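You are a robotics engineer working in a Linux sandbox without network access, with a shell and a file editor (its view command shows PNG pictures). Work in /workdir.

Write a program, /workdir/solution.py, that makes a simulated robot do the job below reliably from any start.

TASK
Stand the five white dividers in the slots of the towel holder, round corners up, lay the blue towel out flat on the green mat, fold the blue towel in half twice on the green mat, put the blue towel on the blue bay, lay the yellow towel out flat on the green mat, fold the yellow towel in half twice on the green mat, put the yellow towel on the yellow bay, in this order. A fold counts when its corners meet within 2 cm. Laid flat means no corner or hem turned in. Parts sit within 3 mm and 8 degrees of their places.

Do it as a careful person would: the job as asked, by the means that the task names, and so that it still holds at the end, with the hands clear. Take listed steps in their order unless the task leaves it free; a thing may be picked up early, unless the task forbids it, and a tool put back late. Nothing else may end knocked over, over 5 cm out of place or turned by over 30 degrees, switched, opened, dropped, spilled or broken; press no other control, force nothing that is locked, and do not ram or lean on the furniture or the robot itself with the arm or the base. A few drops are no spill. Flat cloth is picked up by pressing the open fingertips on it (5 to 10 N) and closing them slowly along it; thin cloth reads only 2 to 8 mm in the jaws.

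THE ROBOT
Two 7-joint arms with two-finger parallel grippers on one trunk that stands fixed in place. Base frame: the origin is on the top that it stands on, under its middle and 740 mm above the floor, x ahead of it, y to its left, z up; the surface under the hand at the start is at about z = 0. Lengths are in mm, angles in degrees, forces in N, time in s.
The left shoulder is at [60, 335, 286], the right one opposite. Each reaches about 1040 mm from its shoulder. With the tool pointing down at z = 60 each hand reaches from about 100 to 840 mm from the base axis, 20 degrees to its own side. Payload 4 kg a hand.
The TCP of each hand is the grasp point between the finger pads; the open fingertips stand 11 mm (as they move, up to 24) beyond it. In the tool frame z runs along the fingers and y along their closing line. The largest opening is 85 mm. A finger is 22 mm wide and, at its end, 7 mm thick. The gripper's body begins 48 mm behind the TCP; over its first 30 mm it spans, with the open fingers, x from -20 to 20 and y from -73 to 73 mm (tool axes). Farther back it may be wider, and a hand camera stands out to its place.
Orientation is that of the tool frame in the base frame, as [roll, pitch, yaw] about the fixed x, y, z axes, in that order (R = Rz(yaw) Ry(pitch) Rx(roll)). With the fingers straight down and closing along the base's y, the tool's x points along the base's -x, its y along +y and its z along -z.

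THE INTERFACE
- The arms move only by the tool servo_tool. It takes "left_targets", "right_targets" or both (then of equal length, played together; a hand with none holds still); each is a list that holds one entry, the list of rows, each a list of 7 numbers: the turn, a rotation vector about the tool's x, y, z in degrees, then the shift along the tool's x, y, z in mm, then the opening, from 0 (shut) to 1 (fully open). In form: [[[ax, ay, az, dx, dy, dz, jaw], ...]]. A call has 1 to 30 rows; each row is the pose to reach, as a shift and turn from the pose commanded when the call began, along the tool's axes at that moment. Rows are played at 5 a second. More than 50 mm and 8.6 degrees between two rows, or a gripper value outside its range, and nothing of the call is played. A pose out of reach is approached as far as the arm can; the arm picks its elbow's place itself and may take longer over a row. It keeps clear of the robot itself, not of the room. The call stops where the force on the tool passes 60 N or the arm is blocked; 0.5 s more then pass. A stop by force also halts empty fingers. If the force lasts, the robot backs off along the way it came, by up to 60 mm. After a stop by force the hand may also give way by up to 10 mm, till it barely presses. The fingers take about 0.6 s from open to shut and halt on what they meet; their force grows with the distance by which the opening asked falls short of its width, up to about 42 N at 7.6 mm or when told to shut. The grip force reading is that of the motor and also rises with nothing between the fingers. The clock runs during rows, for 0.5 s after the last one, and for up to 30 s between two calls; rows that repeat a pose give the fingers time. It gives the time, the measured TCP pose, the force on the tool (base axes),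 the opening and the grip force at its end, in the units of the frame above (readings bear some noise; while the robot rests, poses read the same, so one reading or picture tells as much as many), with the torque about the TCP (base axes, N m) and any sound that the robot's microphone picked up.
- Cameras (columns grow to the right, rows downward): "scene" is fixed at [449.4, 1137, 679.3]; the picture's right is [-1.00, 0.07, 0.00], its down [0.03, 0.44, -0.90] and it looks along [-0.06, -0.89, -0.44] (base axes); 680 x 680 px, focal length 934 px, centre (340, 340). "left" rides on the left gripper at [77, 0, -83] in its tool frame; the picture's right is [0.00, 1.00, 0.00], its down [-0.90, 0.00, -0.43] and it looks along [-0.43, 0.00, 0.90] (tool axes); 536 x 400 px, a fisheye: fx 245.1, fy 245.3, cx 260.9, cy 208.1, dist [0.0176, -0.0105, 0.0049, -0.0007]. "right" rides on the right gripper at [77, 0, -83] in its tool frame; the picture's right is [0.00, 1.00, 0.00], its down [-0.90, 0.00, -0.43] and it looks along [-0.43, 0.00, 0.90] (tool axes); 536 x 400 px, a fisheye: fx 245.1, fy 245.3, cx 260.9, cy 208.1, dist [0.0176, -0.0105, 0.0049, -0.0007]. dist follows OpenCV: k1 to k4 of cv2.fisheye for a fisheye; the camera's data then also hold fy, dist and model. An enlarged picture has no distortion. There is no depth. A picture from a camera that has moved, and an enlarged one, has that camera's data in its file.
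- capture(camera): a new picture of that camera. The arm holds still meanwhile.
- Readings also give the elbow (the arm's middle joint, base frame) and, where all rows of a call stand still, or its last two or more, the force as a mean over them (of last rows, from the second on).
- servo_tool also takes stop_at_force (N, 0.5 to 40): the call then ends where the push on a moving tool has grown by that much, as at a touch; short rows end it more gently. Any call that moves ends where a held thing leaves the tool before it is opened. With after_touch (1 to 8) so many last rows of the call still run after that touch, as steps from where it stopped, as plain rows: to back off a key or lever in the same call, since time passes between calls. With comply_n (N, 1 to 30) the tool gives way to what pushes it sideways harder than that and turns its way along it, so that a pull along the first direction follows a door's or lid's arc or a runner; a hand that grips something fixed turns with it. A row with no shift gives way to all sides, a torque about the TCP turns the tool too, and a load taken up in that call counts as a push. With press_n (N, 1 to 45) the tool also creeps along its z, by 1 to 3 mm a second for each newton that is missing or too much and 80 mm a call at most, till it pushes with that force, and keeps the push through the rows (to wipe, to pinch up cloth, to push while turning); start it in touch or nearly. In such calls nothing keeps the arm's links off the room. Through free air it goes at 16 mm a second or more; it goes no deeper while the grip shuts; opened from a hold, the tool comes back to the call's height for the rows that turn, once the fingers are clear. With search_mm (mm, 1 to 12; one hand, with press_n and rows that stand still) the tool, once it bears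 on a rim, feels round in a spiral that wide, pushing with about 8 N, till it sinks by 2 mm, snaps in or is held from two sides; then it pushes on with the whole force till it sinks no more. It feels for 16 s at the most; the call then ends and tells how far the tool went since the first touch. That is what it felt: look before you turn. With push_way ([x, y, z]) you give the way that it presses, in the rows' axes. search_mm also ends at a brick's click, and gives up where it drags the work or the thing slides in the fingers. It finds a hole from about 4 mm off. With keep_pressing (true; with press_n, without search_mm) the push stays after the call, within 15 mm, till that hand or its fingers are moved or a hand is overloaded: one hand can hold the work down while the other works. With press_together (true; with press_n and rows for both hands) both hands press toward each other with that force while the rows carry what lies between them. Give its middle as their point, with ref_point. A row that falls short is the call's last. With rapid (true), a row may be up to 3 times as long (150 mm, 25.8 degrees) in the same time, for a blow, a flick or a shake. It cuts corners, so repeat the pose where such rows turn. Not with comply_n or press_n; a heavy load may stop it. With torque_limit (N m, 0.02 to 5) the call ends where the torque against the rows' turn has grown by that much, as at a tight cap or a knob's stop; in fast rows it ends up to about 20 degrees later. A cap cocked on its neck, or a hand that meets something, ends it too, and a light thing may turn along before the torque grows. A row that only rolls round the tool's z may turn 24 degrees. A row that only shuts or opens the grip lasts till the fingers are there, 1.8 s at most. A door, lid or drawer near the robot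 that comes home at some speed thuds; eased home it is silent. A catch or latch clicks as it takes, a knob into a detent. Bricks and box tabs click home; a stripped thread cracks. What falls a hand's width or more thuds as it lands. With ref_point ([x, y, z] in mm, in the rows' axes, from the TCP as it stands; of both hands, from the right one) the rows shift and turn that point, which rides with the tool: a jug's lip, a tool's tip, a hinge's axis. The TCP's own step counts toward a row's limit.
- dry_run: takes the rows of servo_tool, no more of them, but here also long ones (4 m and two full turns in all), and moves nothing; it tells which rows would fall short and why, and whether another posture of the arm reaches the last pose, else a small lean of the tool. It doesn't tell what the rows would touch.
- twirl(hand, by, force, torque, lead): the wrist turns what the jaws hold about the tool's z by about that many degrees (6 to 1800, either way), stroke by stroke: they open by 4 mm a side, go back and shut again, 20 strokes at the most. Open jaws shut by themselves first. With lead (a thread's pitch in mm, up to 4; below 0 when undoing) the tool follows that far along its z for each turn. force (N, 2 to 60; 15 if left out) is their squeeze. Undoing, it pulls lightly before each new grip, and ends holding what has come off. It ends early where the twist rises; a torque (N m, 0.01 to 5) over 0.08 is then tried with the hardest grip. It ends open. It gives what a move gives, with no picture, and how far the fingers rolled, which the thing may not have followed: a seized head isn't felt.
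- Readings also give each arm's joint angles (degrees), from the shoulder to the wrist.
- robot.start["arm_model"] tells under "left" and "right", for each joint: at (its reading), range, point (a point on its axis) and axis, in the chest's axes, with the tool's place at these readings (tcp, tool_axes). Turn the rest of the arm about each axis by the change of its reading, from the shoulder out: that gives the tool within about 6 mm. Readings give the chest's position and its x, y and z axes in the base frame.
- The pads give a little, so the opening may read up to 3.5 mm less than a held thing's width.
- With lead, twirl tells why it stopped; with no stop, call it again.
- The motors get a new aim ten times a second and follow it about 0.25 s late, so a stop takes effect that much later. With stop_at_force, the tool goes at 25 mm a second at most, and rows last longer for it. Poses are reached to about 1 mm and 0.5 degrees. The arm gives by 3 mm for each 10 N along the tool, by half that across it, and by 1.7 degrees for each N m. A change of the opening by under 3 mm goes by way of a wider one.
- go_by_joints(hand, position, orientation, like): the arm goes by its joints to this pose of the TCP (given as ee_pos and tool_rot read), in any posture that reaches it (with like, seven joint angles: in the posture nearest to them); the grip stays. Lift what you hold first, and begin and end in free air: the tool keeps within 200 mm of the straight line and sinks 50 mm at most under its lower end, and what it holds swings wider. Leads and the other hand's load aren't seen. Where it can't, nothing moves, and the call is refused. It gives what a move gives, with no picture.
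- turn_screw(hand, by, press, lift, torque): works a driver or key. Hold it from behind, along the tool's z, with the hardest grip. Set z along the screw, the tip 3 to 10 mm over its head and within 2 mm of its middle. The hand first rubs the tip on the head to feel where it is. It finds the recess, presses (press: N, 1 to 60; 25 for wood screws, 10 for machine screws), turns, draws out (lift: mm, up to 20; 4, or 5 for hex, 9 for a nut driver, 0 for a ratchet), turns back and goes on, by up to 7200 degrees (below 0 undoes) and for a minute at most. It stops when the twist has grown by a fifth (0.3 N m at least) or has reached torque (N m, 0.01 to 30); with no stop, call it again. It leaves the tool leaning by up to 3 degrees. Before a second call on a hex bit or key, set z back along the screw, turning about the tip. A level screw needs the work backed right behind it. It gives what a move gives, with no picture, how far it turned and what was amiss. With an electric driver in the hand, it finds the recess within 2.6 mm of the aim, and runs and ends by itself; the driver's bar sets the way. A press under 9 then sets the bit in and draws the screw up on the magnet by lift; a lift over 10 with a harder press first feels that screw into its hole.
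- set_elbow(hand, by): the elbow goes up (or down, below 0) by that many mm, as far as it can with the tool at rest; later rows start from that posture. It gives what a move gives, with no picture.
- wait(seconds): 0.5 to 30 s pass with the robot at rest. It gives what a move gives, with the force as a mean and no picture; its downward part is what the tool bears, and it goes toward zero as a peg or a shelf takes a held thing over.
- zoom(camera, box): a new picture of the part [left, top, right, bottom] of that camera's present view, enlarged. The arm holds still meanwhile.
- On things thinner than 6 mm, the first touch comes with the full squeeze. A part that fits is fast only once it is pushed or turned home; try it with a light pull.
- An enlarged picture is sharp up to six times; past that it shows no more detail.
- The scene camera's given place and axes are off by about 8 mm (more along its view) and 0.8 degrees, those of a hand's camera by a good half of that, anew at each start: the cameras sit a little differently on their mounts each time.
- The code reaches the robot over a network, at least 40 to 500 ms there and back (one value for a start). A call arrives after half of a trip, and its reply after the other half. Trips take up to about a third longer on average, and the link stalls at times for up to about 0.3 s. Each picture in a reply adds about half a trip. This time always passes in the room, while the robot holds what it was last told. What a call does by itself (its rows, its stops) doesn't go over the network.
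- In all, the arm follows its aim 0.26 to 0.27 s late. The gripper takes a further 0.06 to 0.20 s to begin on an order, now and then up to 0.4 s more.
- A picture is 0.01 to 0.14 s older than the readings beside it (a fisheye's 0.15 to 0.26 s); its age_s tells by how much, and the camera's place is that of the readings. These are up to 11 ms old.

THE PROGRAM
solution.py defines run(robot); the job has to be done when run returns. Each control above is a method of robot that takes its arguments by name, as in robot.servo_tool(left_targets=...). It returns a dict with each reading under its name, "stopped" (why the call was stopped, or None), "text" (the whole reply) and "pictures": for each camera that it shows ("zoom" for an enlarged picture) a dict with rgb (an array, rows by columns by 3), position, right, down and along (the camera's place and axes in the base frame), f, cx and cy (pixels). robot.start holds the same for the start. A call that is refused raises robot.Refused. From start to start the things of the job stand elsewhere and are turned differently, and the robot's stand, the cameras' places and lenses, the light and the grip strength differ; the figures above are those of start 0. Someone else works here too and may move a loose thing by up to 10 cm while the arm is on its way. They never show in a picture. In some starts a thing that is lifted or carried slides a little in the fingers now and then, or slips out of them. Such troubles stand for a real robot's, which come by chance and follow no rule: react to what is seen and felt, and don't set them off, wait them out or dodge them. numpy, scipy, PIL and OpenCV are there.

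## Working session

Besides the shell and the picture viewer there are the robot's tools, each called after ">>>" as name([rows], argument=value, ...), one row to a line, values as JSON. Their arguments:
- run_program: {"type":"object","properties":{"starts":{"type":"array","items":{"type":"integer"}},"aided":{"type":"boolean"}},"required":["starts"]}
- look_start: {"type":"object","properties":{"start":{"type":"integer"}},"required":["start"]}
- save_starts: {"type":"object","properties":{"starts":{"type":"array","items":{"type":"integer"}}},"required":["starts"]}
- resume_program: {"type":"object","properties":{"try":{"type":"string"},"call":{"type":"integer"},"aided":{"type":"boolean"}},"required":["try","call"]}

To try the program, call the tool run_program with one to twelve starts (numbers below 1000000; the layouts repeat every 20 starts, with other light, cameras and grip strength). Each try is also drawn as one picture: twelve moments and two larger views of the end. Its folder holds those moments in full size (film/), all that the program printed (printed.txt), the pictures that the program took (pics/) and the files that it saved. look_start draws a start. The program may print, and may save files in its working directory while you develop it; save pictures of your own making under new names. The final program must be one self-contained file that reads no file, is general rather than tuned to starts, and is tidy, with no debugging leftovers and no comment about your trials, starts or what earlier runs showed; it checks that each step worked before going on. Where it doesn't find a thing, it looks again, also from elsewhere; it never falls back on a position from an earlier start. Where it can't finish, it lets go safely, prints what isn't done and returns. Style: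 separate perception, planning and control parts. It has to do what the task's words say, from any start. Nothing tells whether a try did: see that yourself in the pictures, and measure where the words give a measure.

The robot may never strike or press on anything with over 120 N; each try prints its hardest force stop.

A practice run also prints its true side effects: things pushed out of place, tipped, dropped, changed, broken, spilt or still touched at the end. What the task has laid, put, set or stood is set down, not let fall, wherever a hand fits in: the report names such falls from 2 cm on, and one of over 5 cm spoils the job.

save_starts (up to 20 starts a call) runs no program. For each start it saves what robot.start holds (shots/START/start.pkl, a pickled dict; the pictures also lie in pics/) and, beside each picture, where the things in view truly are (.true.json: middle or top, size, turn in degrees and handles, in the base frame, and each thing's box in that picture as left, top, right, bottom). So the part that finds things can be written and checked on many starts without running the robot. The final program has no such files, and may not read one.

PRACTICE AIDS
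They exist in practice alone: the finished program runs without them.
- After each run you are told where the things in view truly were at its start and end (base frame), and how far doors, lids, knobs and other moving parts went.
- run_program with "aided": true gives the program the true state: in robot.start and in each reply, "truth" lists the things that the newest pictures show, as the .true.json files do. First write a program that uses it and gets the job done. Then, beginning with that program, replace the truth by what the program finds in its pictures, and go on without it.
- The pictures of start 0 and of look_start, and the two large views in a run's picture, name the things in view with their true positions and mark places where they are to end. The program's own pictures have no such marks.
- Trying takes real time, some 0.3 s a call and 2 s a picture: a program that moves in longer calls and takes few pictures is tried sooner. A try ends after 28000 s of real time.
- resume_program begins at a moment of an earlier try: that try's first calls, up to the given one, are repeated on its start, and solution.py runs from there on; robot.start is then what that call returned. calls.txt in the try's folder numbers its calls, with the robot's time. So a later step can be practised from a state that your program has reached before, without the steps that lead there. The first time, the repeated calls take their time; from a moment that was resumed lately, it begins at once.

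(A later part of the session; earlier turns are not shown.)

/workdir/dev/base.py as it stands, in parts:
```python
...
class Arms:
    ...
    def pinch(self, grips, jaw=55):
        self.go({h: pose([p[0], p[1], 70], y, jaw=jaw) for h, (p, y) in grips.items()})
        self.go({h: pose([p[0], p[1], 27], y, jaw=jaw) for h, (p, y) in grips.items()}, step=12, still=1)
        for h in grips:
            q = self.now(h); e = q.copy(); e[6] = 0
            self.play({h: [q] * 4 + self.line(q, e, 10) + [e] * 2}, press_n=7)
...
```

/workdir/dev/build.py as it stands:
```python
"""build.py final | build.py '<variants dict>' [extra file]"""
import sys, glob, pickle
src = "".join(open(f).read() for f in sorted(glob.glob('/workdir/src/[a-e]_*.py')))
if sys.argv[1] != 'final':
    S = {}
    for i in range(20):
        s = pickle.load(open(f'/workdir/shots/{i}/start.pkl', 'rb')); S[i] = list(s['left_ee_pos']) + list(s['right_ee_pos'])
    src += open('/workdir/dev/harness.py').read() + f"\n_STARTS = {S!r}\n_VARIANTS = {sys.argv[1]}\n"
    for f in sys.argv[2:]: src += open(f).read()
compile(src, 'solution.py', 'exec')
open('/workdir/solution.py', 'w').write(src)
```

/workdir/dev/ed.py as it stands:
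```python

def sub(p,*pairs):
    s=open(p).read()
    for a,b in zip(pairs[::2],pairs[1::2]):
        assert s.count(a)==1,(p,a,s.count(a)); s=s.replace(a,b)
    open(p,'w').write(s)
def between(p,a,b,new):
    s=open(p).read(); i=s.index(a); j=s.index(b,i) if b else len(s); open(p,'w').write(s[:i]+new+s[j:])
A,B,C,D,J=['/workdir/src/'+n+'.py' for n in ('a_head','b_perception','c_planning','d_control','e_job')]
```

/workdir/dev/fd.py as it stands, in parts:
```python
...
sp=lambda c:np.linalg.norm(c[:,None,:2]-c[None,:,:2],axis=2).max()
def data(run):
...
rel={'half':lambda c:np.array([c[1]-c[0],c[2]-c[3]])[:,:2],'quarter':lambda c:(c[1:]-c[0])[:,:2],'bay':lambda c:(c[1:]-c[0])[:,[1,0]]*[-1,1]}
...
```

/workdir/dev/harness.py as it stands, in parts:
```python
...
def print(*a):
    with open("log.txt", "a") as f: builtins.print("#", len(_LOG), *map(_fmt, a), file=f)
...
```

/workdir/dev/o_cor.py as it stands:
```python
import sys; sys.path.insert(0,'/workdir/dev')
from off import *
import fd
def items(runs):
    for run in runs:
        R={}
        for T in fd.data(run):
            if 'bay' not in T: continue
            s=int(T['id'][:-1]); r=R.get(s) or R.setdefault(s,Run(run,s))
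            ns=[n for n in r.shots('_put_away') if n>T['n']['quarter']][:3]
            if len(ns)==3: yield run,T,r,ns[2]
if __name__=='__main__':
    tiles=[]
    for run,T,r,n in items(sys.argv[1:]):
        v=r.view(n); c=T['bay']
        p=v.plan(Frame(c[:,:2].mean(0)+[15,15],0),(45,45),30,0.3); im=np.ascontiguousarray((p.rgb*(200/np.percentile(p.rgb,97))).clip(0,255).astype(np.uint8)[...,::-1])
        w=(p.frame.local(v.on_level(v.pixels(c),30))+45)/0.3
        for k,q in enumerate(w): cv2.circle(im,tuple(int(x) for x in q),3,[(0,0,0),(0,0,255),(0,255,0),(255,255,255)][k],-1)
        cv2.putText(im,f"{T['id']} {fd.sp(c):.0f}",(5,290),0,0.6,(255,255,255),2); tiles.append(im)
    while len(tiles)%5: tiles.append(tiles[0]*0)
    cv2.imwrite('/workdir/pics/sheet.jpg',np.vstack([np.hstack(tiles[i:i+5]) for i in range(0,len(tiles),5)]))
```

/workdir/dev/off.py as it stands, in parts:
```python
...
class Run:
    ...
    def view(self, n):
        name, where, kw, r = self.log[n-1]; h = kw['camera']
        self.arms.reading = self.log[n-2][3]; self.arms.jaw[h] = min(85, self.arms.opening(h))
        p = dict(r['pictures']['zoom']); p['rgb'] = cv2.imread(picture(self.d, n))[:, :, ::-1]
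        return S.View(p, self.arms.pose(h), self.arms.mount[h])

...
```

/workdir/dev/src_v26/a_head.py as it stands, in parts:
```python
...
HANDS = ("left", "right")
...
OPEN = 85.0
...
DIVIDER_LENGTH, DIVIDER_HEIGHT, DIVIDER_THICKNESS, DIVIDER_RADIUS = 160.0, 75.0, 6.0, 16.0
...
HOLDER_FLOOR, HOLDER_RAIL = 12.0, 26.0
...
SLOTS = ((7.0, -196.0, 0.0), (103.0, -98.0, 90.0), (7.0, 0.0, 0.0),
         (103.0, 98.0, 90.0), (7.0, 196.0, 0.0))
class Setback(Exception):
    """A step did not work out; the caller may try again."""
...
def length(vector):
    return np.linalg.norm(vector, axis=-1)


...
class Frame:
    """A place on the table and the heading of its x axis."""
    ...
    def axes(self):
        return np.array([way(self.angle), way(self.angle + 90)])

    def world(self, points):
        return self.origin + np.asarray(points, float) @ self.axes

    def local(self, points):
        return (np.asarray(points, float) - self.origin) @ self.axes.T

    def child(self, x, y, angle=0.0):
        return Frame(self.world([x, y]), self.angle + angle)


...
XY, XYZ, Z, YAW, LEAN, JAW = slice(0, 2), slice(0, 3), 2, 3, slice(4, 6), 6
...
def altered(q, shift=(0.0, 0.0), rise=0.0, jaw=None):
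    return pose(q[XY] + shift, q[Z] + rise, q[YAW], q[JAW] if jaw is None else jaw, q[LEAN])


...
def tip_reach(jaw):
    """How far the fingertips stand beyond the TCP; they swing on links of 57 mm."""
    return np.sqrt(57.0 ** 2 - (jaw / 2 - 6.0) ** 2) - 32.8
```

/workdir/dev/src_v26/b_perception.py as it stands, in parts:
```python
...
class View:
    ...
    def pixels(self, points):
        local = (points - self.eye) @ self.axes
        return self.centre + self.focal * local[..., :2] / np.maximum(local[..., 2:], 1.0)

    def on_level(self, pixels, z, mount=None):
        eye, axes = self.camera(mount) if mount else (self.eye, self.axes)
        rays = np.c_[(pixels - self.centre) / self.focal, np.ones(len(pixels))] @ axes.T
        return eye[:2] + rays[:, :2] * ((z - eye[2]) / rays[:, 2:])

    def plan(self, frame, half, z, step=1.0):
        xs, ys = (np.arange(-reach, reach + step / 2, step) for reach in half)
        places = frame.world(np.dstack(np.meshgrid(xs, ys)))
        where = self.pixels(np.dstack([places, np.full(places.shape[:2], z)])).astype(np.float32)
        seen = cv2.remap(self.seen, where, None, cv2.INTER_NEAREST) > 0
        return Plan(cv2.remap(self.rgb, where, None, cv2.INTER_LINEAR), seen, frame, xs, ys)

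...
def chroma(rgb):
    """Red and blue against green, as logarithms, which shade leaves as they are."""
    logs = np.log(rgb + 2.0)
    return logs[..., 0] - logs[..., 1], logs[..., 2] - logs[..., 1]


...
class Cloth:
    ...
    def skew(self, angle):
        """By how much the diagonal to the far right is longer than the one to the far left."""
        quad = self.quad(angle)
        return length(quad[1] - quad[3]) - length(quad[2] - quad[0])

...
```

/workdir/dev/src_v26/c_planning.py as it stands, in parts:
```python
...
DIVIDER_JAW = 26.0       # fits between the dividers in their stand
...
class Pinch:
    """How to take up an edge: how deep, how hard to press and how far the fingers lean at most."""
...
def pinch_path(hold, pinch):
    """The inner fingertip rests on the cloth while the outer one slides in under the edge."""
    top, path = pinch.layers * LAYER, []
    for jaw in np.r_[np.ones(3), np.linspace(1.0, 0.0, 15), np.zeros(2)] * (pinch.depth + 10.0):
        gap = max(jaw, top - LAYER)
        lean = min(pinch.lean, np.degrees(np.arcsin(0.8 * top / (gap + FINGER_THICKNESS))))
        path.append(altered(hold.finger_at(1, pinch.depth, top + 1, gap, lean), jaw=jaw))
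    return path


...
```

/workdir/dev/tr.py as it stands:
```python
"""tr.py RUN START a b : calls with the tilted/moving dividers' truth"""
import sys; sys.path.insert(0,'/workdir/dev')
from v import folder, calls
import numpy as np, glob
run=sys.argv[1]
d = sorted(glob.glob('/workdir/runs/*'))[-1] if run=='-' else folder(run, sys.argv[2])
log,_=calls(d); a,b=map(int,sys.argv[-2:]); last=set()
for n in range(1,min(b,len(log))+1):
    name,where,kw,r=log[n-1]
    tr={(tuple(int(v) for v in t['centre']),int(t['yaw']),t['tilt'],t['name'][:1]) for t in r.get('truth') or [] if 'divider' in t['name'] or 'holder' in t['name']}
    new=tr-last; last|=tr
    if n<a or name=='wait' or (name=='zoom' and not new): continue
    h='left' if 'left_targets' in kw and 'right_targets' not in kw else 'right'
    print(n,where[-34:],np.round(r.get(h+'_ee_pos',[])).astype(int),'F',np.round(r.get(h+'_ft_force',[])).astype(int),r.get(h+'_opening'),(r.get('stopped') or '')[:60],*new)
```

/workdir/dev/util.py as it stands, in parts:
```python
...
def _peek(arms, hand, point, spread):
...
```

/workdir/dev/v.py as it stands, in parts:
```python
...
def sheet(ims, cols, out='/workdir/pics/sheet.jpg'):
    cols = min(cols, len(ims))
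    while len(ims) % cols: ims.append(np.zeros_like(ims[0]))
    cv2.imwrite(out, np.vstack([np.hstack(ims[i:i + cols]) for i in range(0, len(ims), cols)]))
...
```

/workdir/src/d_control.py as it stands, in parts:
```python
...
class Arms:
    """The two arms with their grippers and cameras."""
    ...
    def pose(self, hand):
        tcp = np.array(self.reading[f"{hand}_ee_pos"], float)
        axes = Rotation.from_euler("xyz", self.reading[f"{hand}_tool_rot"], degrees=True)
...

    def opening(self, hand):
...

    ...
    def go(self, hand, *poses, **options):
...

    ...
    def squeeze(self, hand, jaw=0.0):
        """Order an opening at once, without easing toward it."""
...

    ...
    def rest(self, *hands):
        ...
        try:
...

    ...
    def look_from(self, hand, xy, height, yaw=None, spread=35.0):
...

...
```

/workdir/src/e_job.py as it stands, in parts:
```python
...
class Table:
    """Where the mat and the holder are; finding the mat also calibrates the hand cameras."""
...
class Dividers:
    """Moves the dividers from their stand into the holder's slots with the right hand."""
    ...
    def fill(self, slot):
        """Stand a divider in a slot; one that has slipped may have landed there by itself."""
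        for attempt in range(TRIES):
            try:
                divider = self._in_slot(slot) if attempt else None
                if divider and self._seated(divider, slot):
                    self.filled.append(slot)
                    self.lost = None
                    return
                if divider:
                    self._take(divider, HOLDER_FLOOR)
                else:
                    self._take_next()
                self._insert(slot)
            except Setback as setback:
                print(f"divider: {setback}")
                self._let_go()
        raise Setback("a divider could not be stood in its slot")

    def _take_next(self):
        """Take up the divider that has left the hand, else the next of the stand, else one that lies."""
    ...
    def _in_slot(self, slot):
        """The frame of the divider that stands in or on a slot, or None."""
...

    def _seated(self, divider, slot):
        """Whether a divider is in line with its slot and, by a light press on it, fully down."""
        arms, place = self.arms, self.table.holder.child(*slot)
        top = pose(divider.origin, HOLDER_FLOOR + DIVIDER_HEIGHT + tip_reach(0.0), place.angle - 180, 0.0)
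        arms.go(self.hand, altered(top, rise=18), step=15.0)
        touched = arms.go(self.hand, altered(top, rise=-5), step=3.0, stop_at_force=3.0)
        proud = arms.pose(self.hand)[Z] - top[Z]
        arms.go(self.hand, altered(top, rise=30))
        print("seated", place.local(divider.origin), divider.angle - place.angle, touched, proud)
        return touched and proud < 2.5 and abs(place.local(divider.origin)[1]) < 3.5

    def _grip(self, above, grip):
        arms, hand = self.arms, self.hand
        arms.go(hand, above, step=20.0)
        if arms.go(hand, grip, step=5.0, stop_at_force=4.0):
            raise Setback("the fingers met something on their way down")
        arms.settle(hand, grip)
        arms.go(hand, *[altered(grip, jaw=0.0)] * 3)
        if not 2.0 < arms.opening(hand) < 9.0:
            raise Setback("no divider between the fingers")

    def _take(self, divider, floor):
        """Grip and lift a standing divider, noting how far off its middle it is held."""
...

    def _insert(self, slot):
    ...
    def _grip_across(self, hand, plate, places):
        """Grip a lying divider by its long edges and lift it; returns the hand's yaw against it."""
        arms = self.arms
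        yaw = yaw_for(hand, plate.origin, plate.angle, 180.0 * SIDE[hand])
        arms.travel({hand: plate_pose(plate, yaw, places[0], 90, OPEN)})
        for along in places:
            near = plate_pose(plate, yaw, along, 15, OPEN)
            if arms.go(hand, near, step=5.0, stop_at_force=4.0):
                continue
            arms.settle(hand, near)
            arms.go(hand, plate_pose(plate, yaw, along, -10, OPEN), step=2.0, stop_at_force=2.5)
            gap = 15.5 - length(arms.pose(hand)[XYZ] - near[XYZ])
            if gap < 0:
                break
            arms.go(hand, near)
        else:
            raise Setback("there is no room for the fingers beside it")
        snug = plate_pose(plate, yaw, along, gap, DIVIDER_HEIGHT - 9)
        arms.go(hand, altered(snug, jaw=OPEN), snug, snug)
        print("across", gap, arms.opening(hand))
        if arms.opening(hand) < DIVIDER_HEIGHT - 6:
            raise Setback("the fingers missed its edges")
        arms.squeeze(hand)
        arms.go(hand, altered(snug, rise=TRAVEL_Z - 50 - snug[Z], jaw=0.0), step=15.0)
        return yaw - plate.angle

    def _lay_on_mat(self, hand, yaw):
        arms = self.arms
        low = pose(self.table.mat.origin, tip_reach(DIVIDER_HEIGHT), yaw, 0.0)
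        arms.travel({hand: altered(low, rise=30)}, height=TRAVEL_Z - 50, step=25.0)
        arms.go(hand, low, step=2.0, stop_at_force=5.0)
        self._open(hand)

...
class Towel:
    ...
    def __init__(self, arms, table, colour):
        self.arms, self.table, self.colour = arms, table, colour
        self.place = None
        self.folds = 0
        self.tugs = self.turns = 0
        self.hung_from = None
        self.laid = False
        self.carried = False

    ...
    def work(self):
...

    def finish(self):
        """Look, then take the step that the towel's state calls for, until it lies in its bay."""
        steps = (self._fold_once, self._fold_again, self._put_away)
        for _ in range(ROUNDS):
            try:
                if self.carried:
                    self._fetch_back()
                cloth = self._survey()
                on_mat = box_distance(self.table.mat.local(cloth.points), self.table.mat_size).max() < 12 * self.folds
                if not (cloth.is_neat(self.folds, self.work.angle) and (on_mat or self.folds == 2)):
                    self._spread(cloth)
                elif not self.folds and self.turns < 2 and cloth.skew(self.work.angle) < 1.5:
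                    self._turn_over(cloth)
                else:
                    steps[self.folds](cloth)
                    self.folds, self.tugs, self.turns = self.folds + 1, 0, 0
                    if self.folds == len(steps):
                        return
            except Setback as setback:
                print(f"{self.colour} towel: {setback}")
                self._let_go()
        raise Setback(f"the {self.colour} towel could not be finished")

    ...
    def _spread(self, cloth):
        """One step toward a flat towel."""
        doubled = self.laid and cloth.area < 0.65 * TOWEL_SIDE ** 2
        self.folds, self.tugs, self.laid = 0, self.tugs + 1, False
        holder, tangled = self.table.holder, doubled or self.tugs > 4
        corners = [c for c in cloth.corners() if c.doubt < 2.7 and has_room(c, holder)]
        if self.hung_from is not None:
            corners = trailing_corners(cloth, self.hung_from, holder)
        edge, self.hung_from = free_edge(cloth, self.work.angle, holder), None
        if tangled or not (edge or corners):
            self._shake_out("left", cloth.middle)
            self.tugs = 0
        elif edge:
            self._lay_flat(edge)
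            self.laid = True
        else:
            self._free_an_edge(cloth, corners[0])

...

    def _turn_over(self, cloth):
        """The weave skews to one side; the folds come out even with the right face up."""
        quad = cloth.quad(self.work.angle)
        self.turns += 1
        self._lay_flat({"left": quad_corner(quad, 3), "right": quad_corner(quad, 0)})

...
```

View /workdir/pics/sheet.jpg

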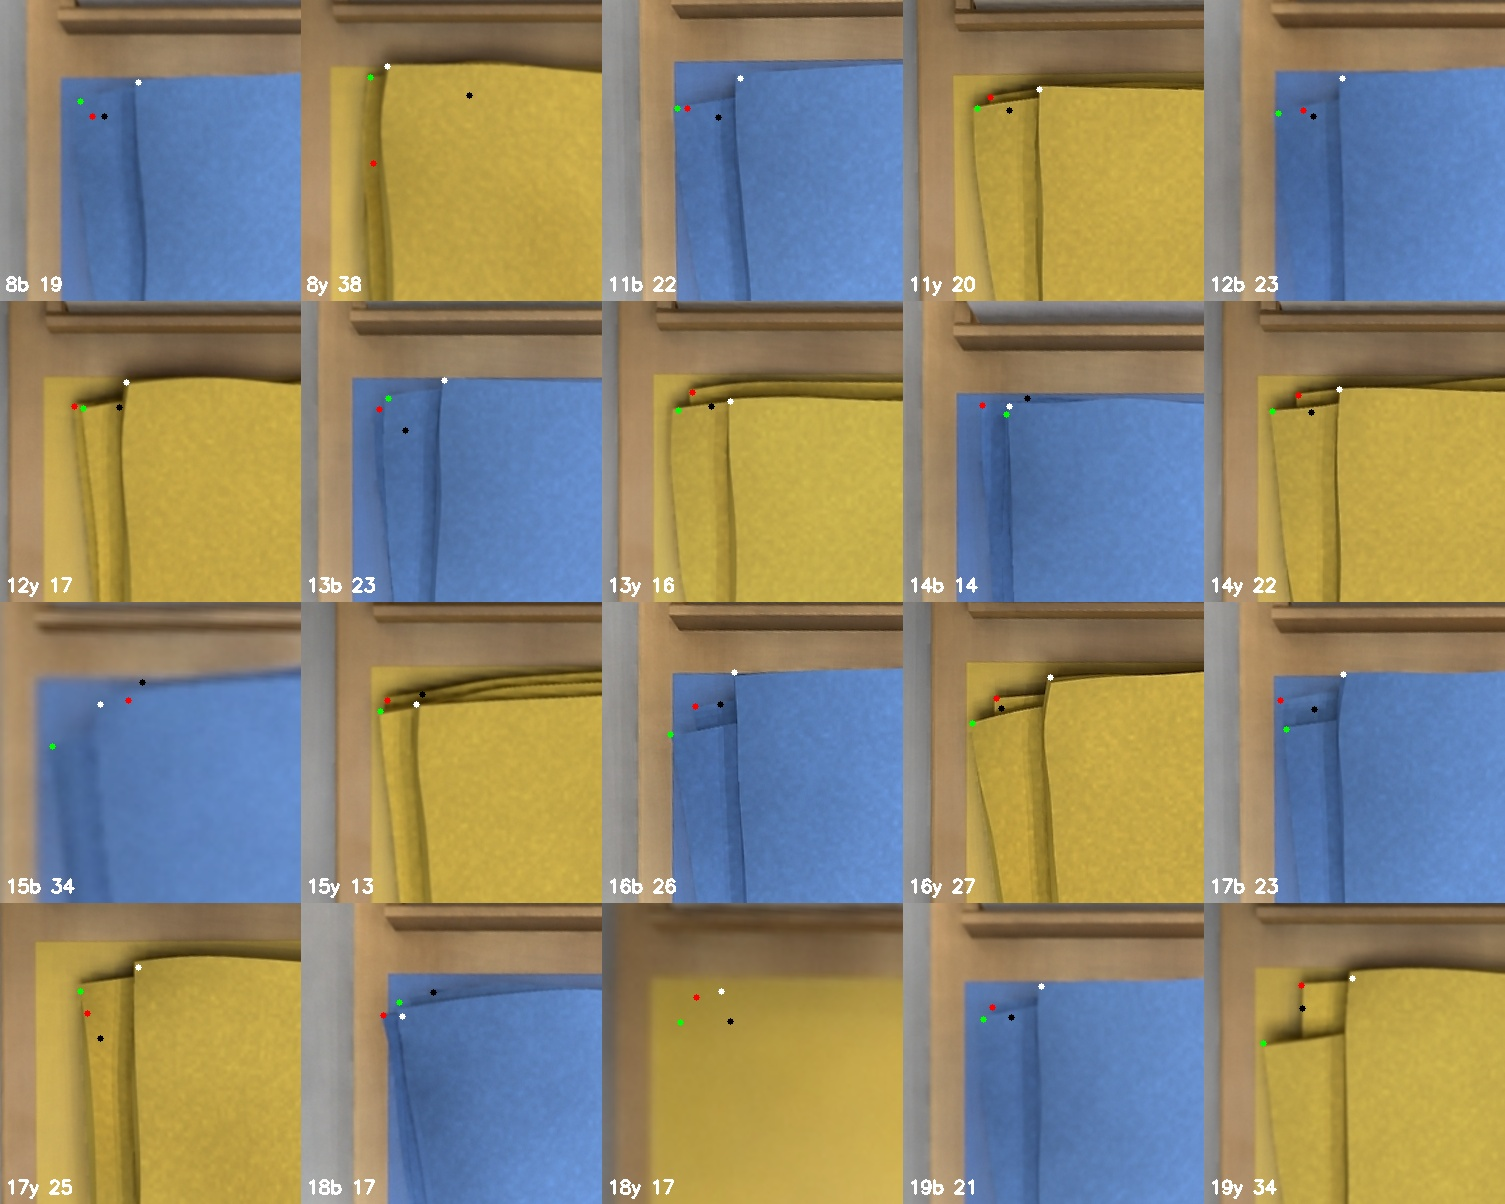

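```bash
cd /workdir && cat > dev/fs.py <<'E'
import sys; sys.path.insert(0,'/workdir/dev')
from fd import *
I=lambda a:' '.join(','.join(str(int(round(x))) for x in r) for r in np.atleast_2d(a))
for run in sys.argv[1:]:
    print(run,'id par skew | half R,L | fold2: d(l3-l4), l4-l1, z4 | carry d(l1,l3,l4 rel l2) z | w')
    for T in data(run):
        if 'bay' not in T or 'half' not in T: continue
        f=T['flat']; sk=np.linalg.norm(f[0]-f[2])-np.linalg.norm(f[1]-f[3])
        h=rel['half'](T['half']); q=np.vstack([[0,0],rel['quarter'](T['quarter'])]); b=np.vstack([[0,0],rel['bay'](T['bay'])])
        d=(b-b[1])-(q-q[1])
        print(T['id'],T['par'],int(sk),'|',I(h),'|',I(q[2]-q[3]-h[1]*[1,-1]),I(q[3]),int(T['quarter'][3,2]),'|',I(d[[0,2,3]]),I(T['bay'][1:,2]-12),'|',T['w_fold_again'][0],T['w_put_away'][0],int(sp(T['bay'])))
E
python3 dev/fs.py 56 64
```

```text
56 id par skew | half R,L | fold2: d(l3-l4), l4-l1, z4 | carry d(l1,l3,l4 rel l2) z | w
0b 0 15 | 5,-6 13,-18 | -5,-31 -13,6 23 | 2,4 3,5 13,1 6,13,23 | 7.4 13.3 13
0y 1 7 | 0,-6 4,-12 | -2,-23 3,0 26 | 2,-2 1,10 8,18 21,24,42 | 6.8 14.1 26
1b 0 11 | 7,-5 16,-18 | -4,-18 2,-3 20 | 4,7 2,3 3,5 8,11,19 | 7.9 15.7 16
2b 0 6 | -2,-8 11,-18 | 7,-22 -22,-4 21 | 7,6 3,5 5,3 7,13,20 | 7.6 14.0 25
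2y 0 11 | 7,-6 17,-17 | -4,-19 -1,-1 20 | 6,6 -2,0 6,2 4,12,19 | 7.2 14.2 14
3b 0 7 | 9,-5 12,-18 | 0,-19 1,-6 20 | 8,7 2,5 5,6 3,11,18 | 8.2 16.1 16
4b 0 8 | 5,-8 17,-18 | -1,-16 -2,-7 21 | 6,4 1,1 -1,5 9,12,19 | 8.3 17.3 18
4y 1 -9 | 6,-4 2,-13 | -2,-27 1,-2 29 | 3,2 3,8 7,15 8,13,29 | 7.7 15.4 21
5b 1 -6 | 7,-8 6,-16 | -3,-29 3,0 27 | 5,3 7,6 13,7 6,11,26 | 7.9 14.8 18
5y 0 16 | -2,-8 12,-21 | -4,-21 -3,-5 19 | 3,8 4,4 7,6 3,12,19 | 8.1 16.0 16
6b 0 15 | 5,-10 15,-16 | -2,-13 -2,-6 21 | 3,6 -2,1 0,4 3,12,18 | 8.9 15.1 16
6y 1 -9 | 7,-4 5,-11 | -1,-20 4,0 29 | 8,10 0,4 6,15 4,9,34 | 7.0 14.3 20
7b 0 9 | 3,-9 18,-25 | -4,-21 -4,-3 20 | 5,7 1,-1 7,5 3,13,19 | 8.9 13.7 15
7y 1 -2 | 6,-7 1,-18 | 9,-35 -5,8 33 | 4,6 2,5 11,7 6,12,33 | 6.3 14.3 22
8b 0 6 | 3,-3 4,-12 | -4,-18 -4,-8 20 | -2,6 -1,5 6,15 7,10,22 | 7.5 17.4 17
8y 0 16 | 4,-8 10,-16 | -4,-19 2,-2 18 | 6,8 -1,5 0,5 3,12,19 | 8.8 15.8 15
9b 1 2 | -1,-4 3,-20 | 0,-29 -1,-9 30 | 12,47 4,2 11,13 3,3,22 | 6.8 12.8 63
9y 1 -6 | 9,1 5,-12 | 1,-22 6,3 29 | 2,4 -2,2 7,10 9,15,27 | 7.7 13.7 18
10b 0 14 | 3,-9 17,-16 | -3,-17 -1,-3 21 | 5,5 -1,2 3,3 7,12,19 | 8.7 17.1 16
10y 0 -2 | 0,-12 16,-18 | -3,-19 -10,-6 22 | 7,4 -1,-2 -3,-2 23,29,30 | 9.6 19.1 23
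11b 0 9 | -4,-8 8,-26 | 3,-27 -17,3 34 | 6,8 12,0 13,3 8,13,20 | 9.9 14.5 19
64 id par skew | half R,L | fold2: d(l3-l4), l4-l1, z4 | carry d(l1,l3,l4 rel l2) z | w
8b 0 13 | 1,2 6,-8 | -6,-23 4,7 22 | 3,4 2,6 5,10 8,12,23 | 13.7 14.6 19
8y 1 2 | -5,-3 3,-10 | 2,-20 6,9 26 | 16,28 11,-3 17,-7 3,3,26 | 7.6 13.8 38
11b 0 2 | 4,-4 5,-9 | -3,-23 4,2 22 | 4,5 -1,6 9,12 9,14,20 | 8.5 12.8 21
11y 0 12 | 6,-3 8,-12 | -9,-24 2,1 20 | 3,3 2,4 6,11 7,11,23 | 7.7 13.1 19
12b 1 5 | 4,0 -2,-6 | -2,-23 3,4 19 | 3,3 3,7 8,11 8,12,20 | 8.2 12.3 22
12y 1 -5 | 6,-7 -2,-9 | 0,-19 2,3 25 | 7,6 6,2 11,5 8,15,27 | 7.5 13.1 17
13b 0 12 | 6,-2 10,-9 | -8,-23 5,5 21 | 3,3 4,8 9,12 7,13,23 | 8.5 16.2 22
13y 0 7 | 6,-1 9,-10 | -5,-21 -3,1 21 | 2,5 -1,5 5,10 7,10,24 | 8.4 15.2 16
14b 0 11 | 0,-4 2,-13 | 3,-14 -10,0 21 | 5,8 2,4 8,5 10,14,20 | 7.8 12.9 13
14y 0 6 | 12,1 4,-6 | -4,-20 6,2 23 | 6,5 0,5 6,12 8,11,21 | 9.4 14.4 21
15b 0 6 | 5,4 0,0 | -5,-20 10,5 18 | 12,9 -13,-4 -7,-7 6,3,16 | 9.3 16.8 34
15y 0 4 | 5,-5 10,-12 | -5,-22 -1,0 30 | 7,6 -3,4 4,5 6,19,28 | 8.0 14.6 13
16b 1 0 | 0,-1 -8,-10 | -4,-27 4,0 29 | 2,7 -2,11 2,15 9,16,27 | 7.2 16.2 26
16y 1 -2 | 6,0 -4,-6 | -1,-25 4,6 32 | 3,1 -1,6 7,11 8,12,28 | 9.6 13.0 27
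17b 0 4 | 5,-2 0,-11 | -7,-26 4,5 29 | 4,7 -2,11 5,14 12,18,27 | 12.1 14.5 22
17y 0 10 | 3,-4 6,-8 | -8,-24 4,5 21 | -4,-1 9,4 14,6 5,7,15 | 10.8 14.6 25
18b 0 6 | 1,-6 7,-13 | 1,-8 -2,-4 21 | 10,7 -2,-2 1,5 11,16,21 | 7.1 12.6 16
18y 0 14 | -1,-5 6,-10 | -6,-22 -2,-1 21 | -6,3 -5,1 2,4 6,7,21 | 7.4 13.5 16
19b 0 9 | 1,-2 8,-10 | -8,-23 2,-2 22 | 3,0 -2,8 6,14 8,13,22 | 6.7 14.3 20
19y 0 8 | 9,1 -7,-7 | -6,-24 5,3 17 | 2,1 -1,4 6,14 11,16,14 | 9.8 12.9 33
```

```bash
cd /workdir && for d in runs/056_start*; do echo -n "${d##*_} "; head -1 $d/log.txt | cut -c5-160 | sed 's/.DROPS.*\]//'; done; diff <(cat dev/src_v25/c_planning.py | grep -E "^[A-Z_, ]+ = ") <(grep -E "^[A-Z_, ]+ = " src/c_planning.py); diff <(sed -n '/def _fold(/,/def _look_at_bay/p' dev/src_v25/e_job.py | head -75) <(sed -n '/def _fold(/,/def _look_at_bay/p' src/e_job.py); ls dev/x_*
```

```text
start0 variant 0 {'ROUNDS': 10, }
start1 variant 1 {'ROUNDS': 10, , 'STACK_PINCH': (4, 70, 7, 28, 12), 'SKIM_FOLD': 0}
start10 variant 10 {'ROUNDS': 10, }
start11 variant 11 {'ROUNDS': 10, , 'STACK_PINCH': (4, 70, 7, 28, 12), 'SKIM_FOLD': 0}
start2 variant 2 {'ROUNDS': 10, }
start3 variant 3 {'ROUNDS': 10, , 'STACK_PINCH': (4, 70, 7, 28, 12), 'SKIM_FOLD': 0}
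start4 variant 4 {'ROUNDS': 10, }
start5 variant 5 {'ROUNDS': 10, , 'STACK_PINCH': (4, 70, 7, 28, 12), 'SKIM_FOLD': 0}
start6 variant 6 {'ROUNDS': 10, }
start7 variant 7 {'ROUNDS': 10, , 'STACK_PINCH': (4, 70, 7, 28, 12), 'SKIM_FOLD': 0}
start8 variant 8 {'ROUNDS': 10, }
start9 variant 9 {'ROUNDS': 10, , 'STACK_PINCH': (4, 70, 7, 28, 12), 'SKIM_FOLD': 0}
2a3,4
> SHALLOW = 21.0           # how much higher the hand is when it holds a divider by its very edge
> OFF_MIDDLE = 52.0        # where the left hand holds a divider, to leave room for the right one
7c9
< BEYOND = {'left': 9.0, 'right': 13.0}
---
> BEYOND = {'left': 2.0, 'right': 12.0}
9c11
< FOLD_SHIFT = 12.0
---
> FOLD_SHIFT = 7.0
11c13
< END_LAID = 27.0
---
> END_LAID = 30.0
13c15
< END_AHEAD = 2.0
---
> END_AHEAD = 4.0
dev/x_away.py
dev/x_away2.py
dev/x_carry.py
dev/x_carry2.py
dev/x_chain.py
dev/x_closed.py
dev/x_cycle.py
dev/x_drag.py
dev/x_drop.py
dev/x_fold2.py
dev/x_iron.py
dev/x_ly.py
dev/x_page.py
dev/x_pinch.py
dev/x_pinch2.py
dev/x_post.py
dev/x_rec.py
dev/x_sect.py
dev/x_side.py
dev/x_soft.py
dev/x_str.py
dev/x_tuck.py
```

```bash
cd /workdir && python3 - <<'E'
import sys; sys.path.insert(0,'/workdir/dev')
from o_cor import *
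tiles=[]
for run,T,r,n in items([64]):
    if T['id'] not in ('8b','12b','14b','16b','18b','17y'): continue
    v=r.view(n); c=T['bay']
    p=v.plan(Frame(c[:,:2].mean(0)+[10,10],0),(35,35),30,0.28); 
    sm=cv2.GaussianBlur(p.rgb,(0,0),2.5); red,blue=chroma(sm)
    h=red*0.6+blue if T['id'][-1]=='b' else blue/4
    L=np.log(p.rgb.sum(2)); L=cv2.GaussianBlur(L,(0,0),1.5)-cv2.GaussianBlur(L,(0,0),12)
    a=[(128+(h-np.median(h[150:,150:]))*2000).clip(0,255),(128+L*1500).clip(0,255)]
    im=np.dstack([np.vstack(a).astype(np.uint8)]*3)
    w=(p.frame.local(v.on_level(v.pixels(c),30))+35)/0.28
    for k,q in enumerate(w):
        for dy in (0,len(h)): cv2.circle(im,(int(q[0]),int(q[1])+dy),2,[(255,0,0),(0,0,255),(0,255,0),(0,255,255)][k],-1)
    tiles.append(im); print(v.rgb.shape,v.focal,np.round(v.eye),c[0])
cv2.imwrite('/workdir/pics/sheet.jpg',np.hstack(tiles))
E
```

```text
(536, 536, 3) 396.0 [ 269. -260.  203.] [ 238. -299.   15.]
(536, 536, 3) 397.3 [ 273. -262.  204.] [ 236. -298.   15.]
(536, 536, 3) 398.3 [ 271. -261.  202.] [ 247. -310.   15.]
(536, 536, 3) 391.2 [ 271. -260.  202.] [ 239. -301.   15.]
(536, 536, 3) 452.4 [ 251. -485.  221.] [ 243. -477.   15.]
(536, 536, 3) 400.7 [ 273. -264.  203.] [ 240. -307.   15.]
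```

View /workdir/pics/sheet.jpg

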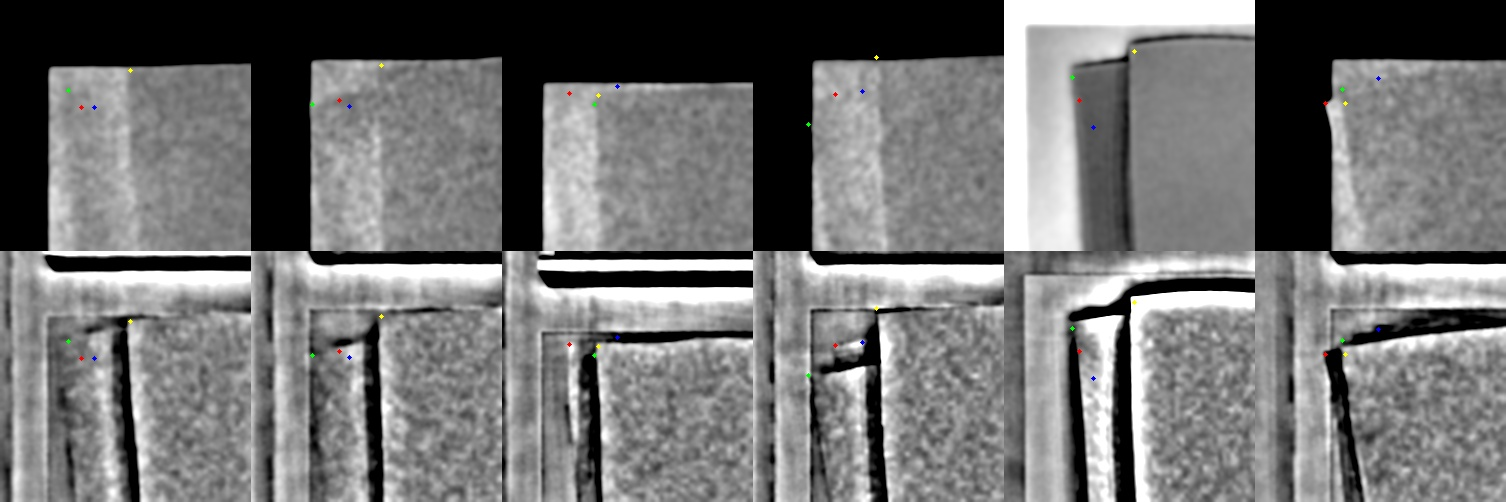

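```bash
cd /workdir && for d in runs/064_start*; do echo -n "$(grep real $d/log.txt | cut -c1-60) $(stat -c %y $d/log.txt | cut -c12-16); "; done; echo; cat dev/x_cycle.py | head -40; cat dev/x_chain.py | head -30; sed -n 1,32p dev/harness.py; sed -n 42,70p dev/harness.py
```

```text
# 601 real 842.5 01:59; # 487 real 2170.3 02:21; # 501 real 2238.1 02:22; # 503 real 2352.7 02:24; # 460 real 1951.1 02:18; # 462 real 1943.3 02:17; # 366 real 1307.7 02:07; # 367 real 1390.9 02:08; # 389 real 1560.3 02:11; # 370 real 1518.8 02:10; # 374 real 1381.4 02:08; # 309 real 320.8 01:50; 
def _corners(colour):
    for c in _LOG[::-1]:
        for t in c[3].get("truth") or []:
            if t["name"] == colour + " towel": return np.array(t["own_corners"]), np.array(t["centre"]), t["lies_open"]
def _i(a): return str(np.round(a).astype(int).tolist()).replace(" ", "")
def _spread(c): return int(max(length(a - b) for a in c[:, :2] for b in c[:, :2])), int(max(length(a - b) for a in c for b in c))
def _custom_run(robot):
    global FLOOR
    arms = Arms(robot); table = Table(arms); towel = Towel(arms, table, "blue"); FLOOR = 0.0
    for k, var in enumerate(CYCLES):
        globals().update({k: Pinch(*v) if k.endswith("PINCH") else v for k, v in var.items()})
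        for attempt in range(3):
            try:
                if k or attempt: towel._shake_out(towel._survey("left", 2 * LAYER))
                cloth = towel.spread(); c, m, o = _corners("blue")
                order = [int(((c - m)[:, :2] @ d).argmax()) for d in ((1, 1), (-1, 1), (-1, -1), (1, -1))]
                out = ["R", var, "flat", o * 100, _i(c[order, 2])]
                cloth = towel.fold_once(cloth); c = _corners("blue")[0][order]
                out += ["half", _i(c[1] - c[0]), _i(c[2] - c[3])]
                cloth = towel.fold_again(cloth); c = _corners("blue")[0][order]
                out += ["quarter", _i(c[1:] - c[0]), _spread(c)]
                bay = Frame(np.array([400.0, 0.0]), 0.0)
                towel.put_away(cloth, bay); c, m, _ = _corners("blue"); c = c[order]; towel.place = bay.origin
                d = c[1:] - c[0]
                print(*out, "bay", _i(np.c_[d[:, 1], -d[:, 0], d[:, 2]]), _spread(c), "at", _i(m[:2] - bay.origin))
                break
            except Setback as e:
                print("SETBACK", e); towel._let_go()
def _custom_run(robot):
    _set(V)
    arms, table = _resume(robot)
    colour = V.get("colour", "blue")
    towel = Towel(arms, table, colour); towel.place = np.array([380.0, 60.0])
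    cloth = towel._survey(); quad = cloth.quad(0.0)
    holds = {h: hold_on(h, quad_corner(quad, i), 135.0 * SIDE[h]) for h, i in (("left", 2), ("right", 1))}
    paths = together({h: smoothing_path(hold, 1) for h, hold in holds.items()})
    arms.travel(paths[0], height=100.0); arms.move(paths, step=8.0)
    cloth = towel._survey()
    c, mid, _ = _corners(colour)
    order = [int(((c - mid)[:, :2] @ q).argmax()) for q in ((1, -1), (-1, -1), (-1, 1), (1, 1))]
    print("flat", _i(c[order]), cloth.quad(0.0))
    towel._fold_once(cloth); towel.folds = 1
    cloth = towel._survey(); c = _corners(colour)[0][order]
    print("half", _i(c[[0, 3]]), _i([c[1] - c[0], c[2] - c[3]]))
    if V.get("side"): _far(arms, -50, 28); _far(arms, 170, 28)
    towel._fold_again(cloth); towel.folds = 2
    cloth = towel._survey(); c = _corners(colour)[0][order]
    print("quarter", _i(c[0]), _i(c[1:] - c[0]), _spread(c))
    if V.get("side"): _far(arms, -60, 28)
    towel._put_away(cloth); c = _corners(colour)[0][order]; e = c[1:] - c[0]
    print("bay", _i(c[0]), _i(np.c_[-e[:, 1], e[:, 0], e[:, 2]] if STACK_WAY == 90 else e * [-1, -1, 1]), _spread(c))
    def front():
        arms.rest("right")
        arms.travel({"left": pose([172, -190], 40, 0, OPEN, 15 * way(0))}, height=160.0)
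        _peek(arms, "left", [225, -190, 25], 30)
        arms.go("left", altered(arms.pose("left"), rise=150), pose([400, 200], 230, 100, OPEN))
    if V.get("front"): front()
    bay = table.holder.child(*BAYS[colour])


# ======================= development harness (not part of the final program) ====================
import builtins, pickle, sys, time, traceback
np.set_printoptions(precision=1, suppress=True, linewidth=250, legacy="1.25")
_LOG = []
def _fmt(a):
    if isinstance(a, (float, np.floating)): return "%.1f" % a
    if isinstance(a, (list, tuple, np.ndarray)): return "[" + " ".join(_fmt(v) for v in a) + "]"
    if hasattr(a, "__dataclass_fields__"): return _fmt([getattr(a, k) for k in a.__dataclass_fields__])
    return str(a)
def print(*a):
    with open("log.txt", "a") as f: builtins.print("#", len(_LOG), *map(_fmt, a), file=f)
class _Robot:
    def __init__(self, robot):
        self._r = robot; self.start = robot.start; self.Refused = robot.Refused; self.hook = self.fake = None
    def __getattr__(self, name):
        def call(**kw):
            st = [f.name for f in traceback.extract_stack()[:-1] if f.filename == traceback.extract_stack()[-1].filename]
            where = "/".join(n for n in st if n not in ("run", "move", "go", "_run", "<lambda>"))
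            if self.hook: kw = self.hook(self._r, name, kw, where) or kw
            r = getattr(self._r, name)(**kw)
            if self.fake: r, self.fake = {**r, "stopped": self.fake}, None
            keep = {k: v for k, v in r.items() if k not in ("pictures", "text")}
            keep["pictures"] = {c: {k: v for k, v in p.items() if k != "rgb"} for c, p in r.get("pictures", {}).items()}
            extra = [l for l in r["text"].split("\n") if not l.startswith(("left_", "right_", "chest", "clock", "left joints", "right joints", "hardest", "stops so")) and "as much as was asked" not in l and "times;" not in l and l != "taken"]
            _LOG.append((name, where, kw, keep))
            if extra: print("NOTE", where, extra)
            return r
        return call
_real_run = run
def run(robot):
        print("CRASH", traceback.format_exc())
    finally:
        print("real", time.time() - t0)
        pickle.dump((_LOG, {k: v for k, v in robot.start.items()}), open("calls.pk", "wb"))
```

```bash
cd /workdir && python3 dev/tr.py 64 9 158 184; python3 dev/tr.py 64 10 122 136; grep lying runs/064_start10/log.txt | head -2; python3 dev/v.py pics 64:9:163,166,169 330 3 nomark
```

```text
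158 fill/_take_next/_take/_grip [ 544 -253   78] F [1 0 0] 6.1 
159 fill/_take_next/_take/call/hook [ 544 -254  189] F [0 0 0] 0.0  ((543, -253, 44), 13, 0, 'w')
160 fill/_take_next/_take [ 544 -254  189] F [-1 -1  0] 0.0 what was held has left the tool
161 fill/_let_go/_open/squeeze [ 544 -254  189] F [0 0 0] 25.9 
162 fill/_in_slot/_look_along/travel [ 316 -137  155] F [0 0 0] 25.9 
165 fill/_seated [ 304 -130  130] F [0 0 0] 0.0 
166 fill/_seated [ 307 -130  108] F [-1  0 -1] 0.0 
167 fill/_seated [ 306 -128  143] F [0 1 0] 0.0 
168 fill/_take/_grip [ 306 -131  126] F [ 0 -1 -1] 25.8 
169 fill/_take/_grip [ 307 -130   84] F [-1  0 -1] 25.8 
170 fill/_take/_grip [ 306 -130   84] F [ 0  1 -1] 0.0 
171 fill/_let_go/_open/squeeze [ 306 -130   84] F [0 0 0] 26.1 
172 fill/_in_slot/_look_along/travel [ 313 -138  155] F [ 1 -1  1] 26.1 
175 fill/_seated [ 306 -131  129] F [0 0 0] 0.0 
176 fill/_seated [ 306 -130  108] F [0 0 0] 0.0 
177 fill/_seated [ 305 -132  142] F [0 0 0] 0.0 
178 fill/_take/_grip [ 306 -130  128] F [0 0 0] 26.4 
179 fill/_take/_grip [ 303 -129   84] F [0 0 0] 26.4 
180 fill/_take/_grip/settle [ 306 -130   84] F [0 0 0] 26.4 
181 fill/_take/_grip/settle [ 306 -130   84] F [ 0  0 -1] 26.4 
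182 fill/_take/_grip [ 304 -130   83] F [0 0 1] 0.0 
183 fill/_let_go/_open/squeeze [ 304 -130   83] F [ 0  0 -1] 26.1 
184 fill/_in_slot/_look_along/travel [ 314 -141  157] F [0 1 0] 26.1 
122 next/_sight_lying/look_from/travel [ 256 -337  330] F [0 0 0] 85.1 
125 next/_sight_lying/look_from/travel [ 261 -285  168] F [0 0 0] 85.1 
128 xt/_take_lying/_grip_across/travel [ 318 -288  120] F [1 0 0] 85.1 
129 take_next/_take_lying/_grip_across [ 317 -288   41] F [1 0 0] 85.1 
130 xt/_take_lying/_grip_across/settle [ 317 -287   41] F [-1 -1  0] 85.1 
131 xt/_take_lying/_grip_across/settle [ 317 -288   43] F [0 0 0] 85.1 
132 take_next/_take_lying/_grip_across [ 316 -288   32] F [0 0 0] 85.1 stopped in row 8 (right hand): the force on the tool changed
133 take_next/_take_lying/_grip_across [ 317 -288   44] F [0 0 0] 85.1 
134 take_next/_take_lying/_grip_across [ 287 -288   42] F [0 0 0] 85.1 
135 take_next/_take_lying/_grip_across [ 288 -288   32] F [ 0  0 -1] 85.1 stopped in row 7 (right hand): the force on the tool changed
136 take_next/_take_lying/_grip_across [ 287 -288   43] F [ 0  0 -1] 85.1 
# 127 lying [317.1 -288.9] 16.3 359.7 [0.1 -1.9]
# 165 lying [316.7 -288.6] 16.2 359.7 [0.3 -2.1]
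3 tiles
```

View /workdir/pics/sheet.jpg

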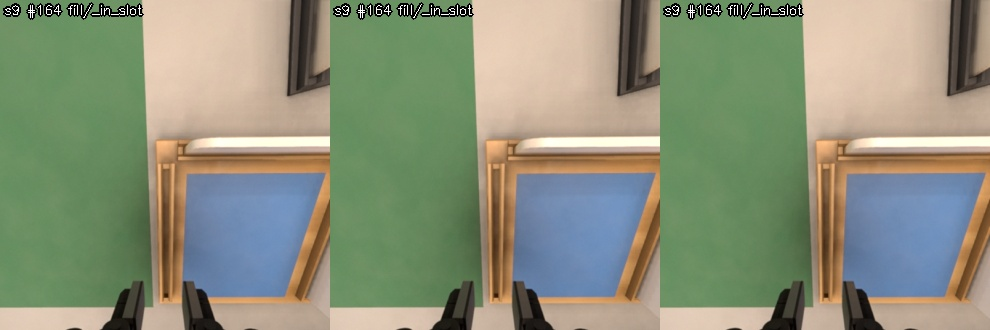

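```bash
cd /workdir && python3 - <<'E'
import sys; sys.path.insert(0,'dev')
from ed import *
between(J,'''                divider = self._in_slot(slot) if attempt else None''','''                self._insert(slot)''','''                divider = self._in_slot(slot) if attempt else None
                proud = self._press_on(divider) if divider else None
                if proud is None:
                    self._take_next()
                elif proud < 2.5 and abs(self.table.holder.child(*slot).local(divider.origin)[1]) < 3.5:
                    self.filled.append(slot)
                    self.lost = None
                    return
                else:
                    self._take(divider, HOLDER_FLOOR)
''')
between(J,'    def _seated(','    def _grip(self','''    def _press_on(self, divider):
        """Press lightly on a divider in the holder: how far it stands proud, or None if nothing is there."""
        arms = self.arms
        top = pose(divider.origin, HOLDER_FLOOR + DIVIDER_HEIGHT + tip_reach(0.0), divider.angle - 180, 0.0)
        arms.go(self.hand, altered(top, rise=18), step=15.0)
        touched = arms.go(self.hand, altered(top, rise=-5), step=3.0, stop_at_force=3.0)
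        proud = arms.pose(self.hand)[Z] - top[Z]
        arms.go(self.hand, altered(top, rise=30, jaw=DIVIDER_JAW))
        print("seated", touched, proud)
        return proud if touched else None

''')
sub(J,'''        if not 2.0 < arms.opening(hand) < 9.0:
''','''        if not 2.0 < arms.opening(hand) < 9.0:
            arms.squeeze(hand, DIVIDER_JAW)
            self.lost = None
''','''        else:
            raise Setback("there is no room for the fingers beside it")
''','''        else:
            self._drag_clear(hand, plate, yaw)
            raise Setback("there is no room for the fingers beside it")
''','''    def _lay_on_mat(''','''    def _drag_clear(self, hand, plate, yaw):
        """Draw a lying divider sideways under the fingertips, away from the nearest slot."""
        arms = self.arms
        slots = np.array([self.source.origin, *(self.table.holder.child(*slot).origin for slot in SLOTS)])
        side = max((-1, 1), key=lambda s: length(slots - plate.world([0.0, 45.0 * s])).min())
        low = pose(plate.origin, plate.z + tip_reach(0.0) - 6, yaw, 0.0)
        arms.go(hand, altered(low, rise=30, jaw=OPEN), altered(low, rise=30), step=15.0)
        arms.go(hand, low, step=3.0, stop_at_force=3.0)
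        here = arms.pose(hand)
        there = altered(here, 22.0 * side * plate.axes[1])
        arms.go(hand, here, here, there, step=2.0, press_n=5.0)
        arms.go(hand, altered(there, rise=40, jaw=DIVIDER_JAW))

    def _lay_on_mat(''')
sub(J,'''                elif not self.folds and self.turns < 2 and cloth.skew(self.work.angle) < 1.5:
''','''                elif not self.folds and self._wrong_face_up(cloth):
''','''    def _turn_over(self, cloth):
        """The weave skews to one side; the folds come out even with the right face up."""
        quad = cloth.quad(self.work.angle)
        self.turns += 1
''','''    def _wrong_face_up(self, cloth):
        """The weave skews to one side, by the face that is up; only one face folds evenly."""
        self.skews = [cloth.skew(self.work.angle) - 3.5, *(-skew for skew in self.skews)]
        return sum(self.skews) < 3.0 - len(self.skews) and len(self.skews) < 5

    def _turn_over(self, cloth):
        quad = cloth.quad(self.work.angle)
''','self.folds, self.tugs, self.turns = self.folds + 1, 0, 0','self.folds, self.tugs, self.skews = self.folds + 1, 0, []',
'''        self.tugs = self.turns = 0
''','''        self.tugs = 0
        self.skews = []
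''','''self.folds, self.tugs, self.laid = 0, self.tugs + 1, False''','''self.folds, self.tugs, self.laid, self.skews = 0, self.tugs + 1, False, []''')
sub(C,'* (pinch.depth + 10.0):','* min(pinch.depth + 10.0, OPEN):',"{'left': 2.0, 'right': 12.0}","{'left': 3.0, 'right': 11.0}",'FOLD_SHIFT = 7.0','FOLD_SHIFT = 10.0')
E
cat > dev/x_doe.py <<'E'
def _custom_run(robot):
    import random
    t0 = time.time(); rnd = random.Random(str(robot.start["left_ee_pos"]) + str(SEED))
    arms = Arms(robot); table = Table(arms); dividers = Dividers(arms, table)
    try:
        for slot in SLOTS: dividers.fill(slot)
    except Setback as e: print("Stopping", e); arms.rest(*HANDS)
    class T(Towel):
        def _put_away(self, cloth):
            self._closeup(cloth); super()._put_away(cloth)
        def _closeup(self, cloth):
            arms.look_from("left", cloth.quad(0.0)[1] + (5, -5), 210.0, 180.0, 18.0)
        def _pinch(self, holds, pinch):
            super()._pinch(holds, pinch)
            if pinch.layers > 1:
                h = list(holds)[0]; _peek(arms, h, arms.pose(h)[XYZ] + (35, 0, 5), 38)
    for colour, until in (("blue", LIMIT * 0.36), ("yellow", LIMIT * 0.86)):
        towel = T(arms, table, colour)
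        while True:
            var = {k: rnd.choice(v) for k, v in DOE.items()}; g = globals(); g.update(var)
            g["STACK_PINCH"] = Pinch(4, var.get("depth", 70), var.get("press", 7), var.get("lean", 20), 11.0)
            g["END_PINCH"] = Pinch(2, var.get("edepth", 38), var.get("epress", 8), var.get("elean", 10), 4.5)
            print("DOE", repr(var))
            try: towel.finish()
            except Setback as e: print("Stopping", e); return
            if time.time() - t0 > until: break
    arms.rest(*HANDS)
E
python3 dev/build.py '{"all":{"SEED":1,"LIMIT":4600,"DOE":{"depth":[58,65,72,78],"press":[5,9],"lean":[12,22],"STACK_BIAS":[-35,-18,-3],"END_LAID":[23,28],"edepth":[32,38,46]}},9:{"DROPS":[("_take$",5,0.9)]},10:{"DROPS":[("_insert/travel",3,0.99)]},1:{"DROPS":[("_insert/travel",2,0.99)]},2:{"DROPS":[("_insert/travel",5,0.99)]},4:{"DROPS":[("_insert/travel",4,0.5)]},5:{"DROPS":[("_insert/travel",1,0.2)]},6:{"DROPS":[("_insert/travel",5,0.6)]}}' dev/hook.py dev/util.py dev/x_doe.py
```

```text
(no output)
```

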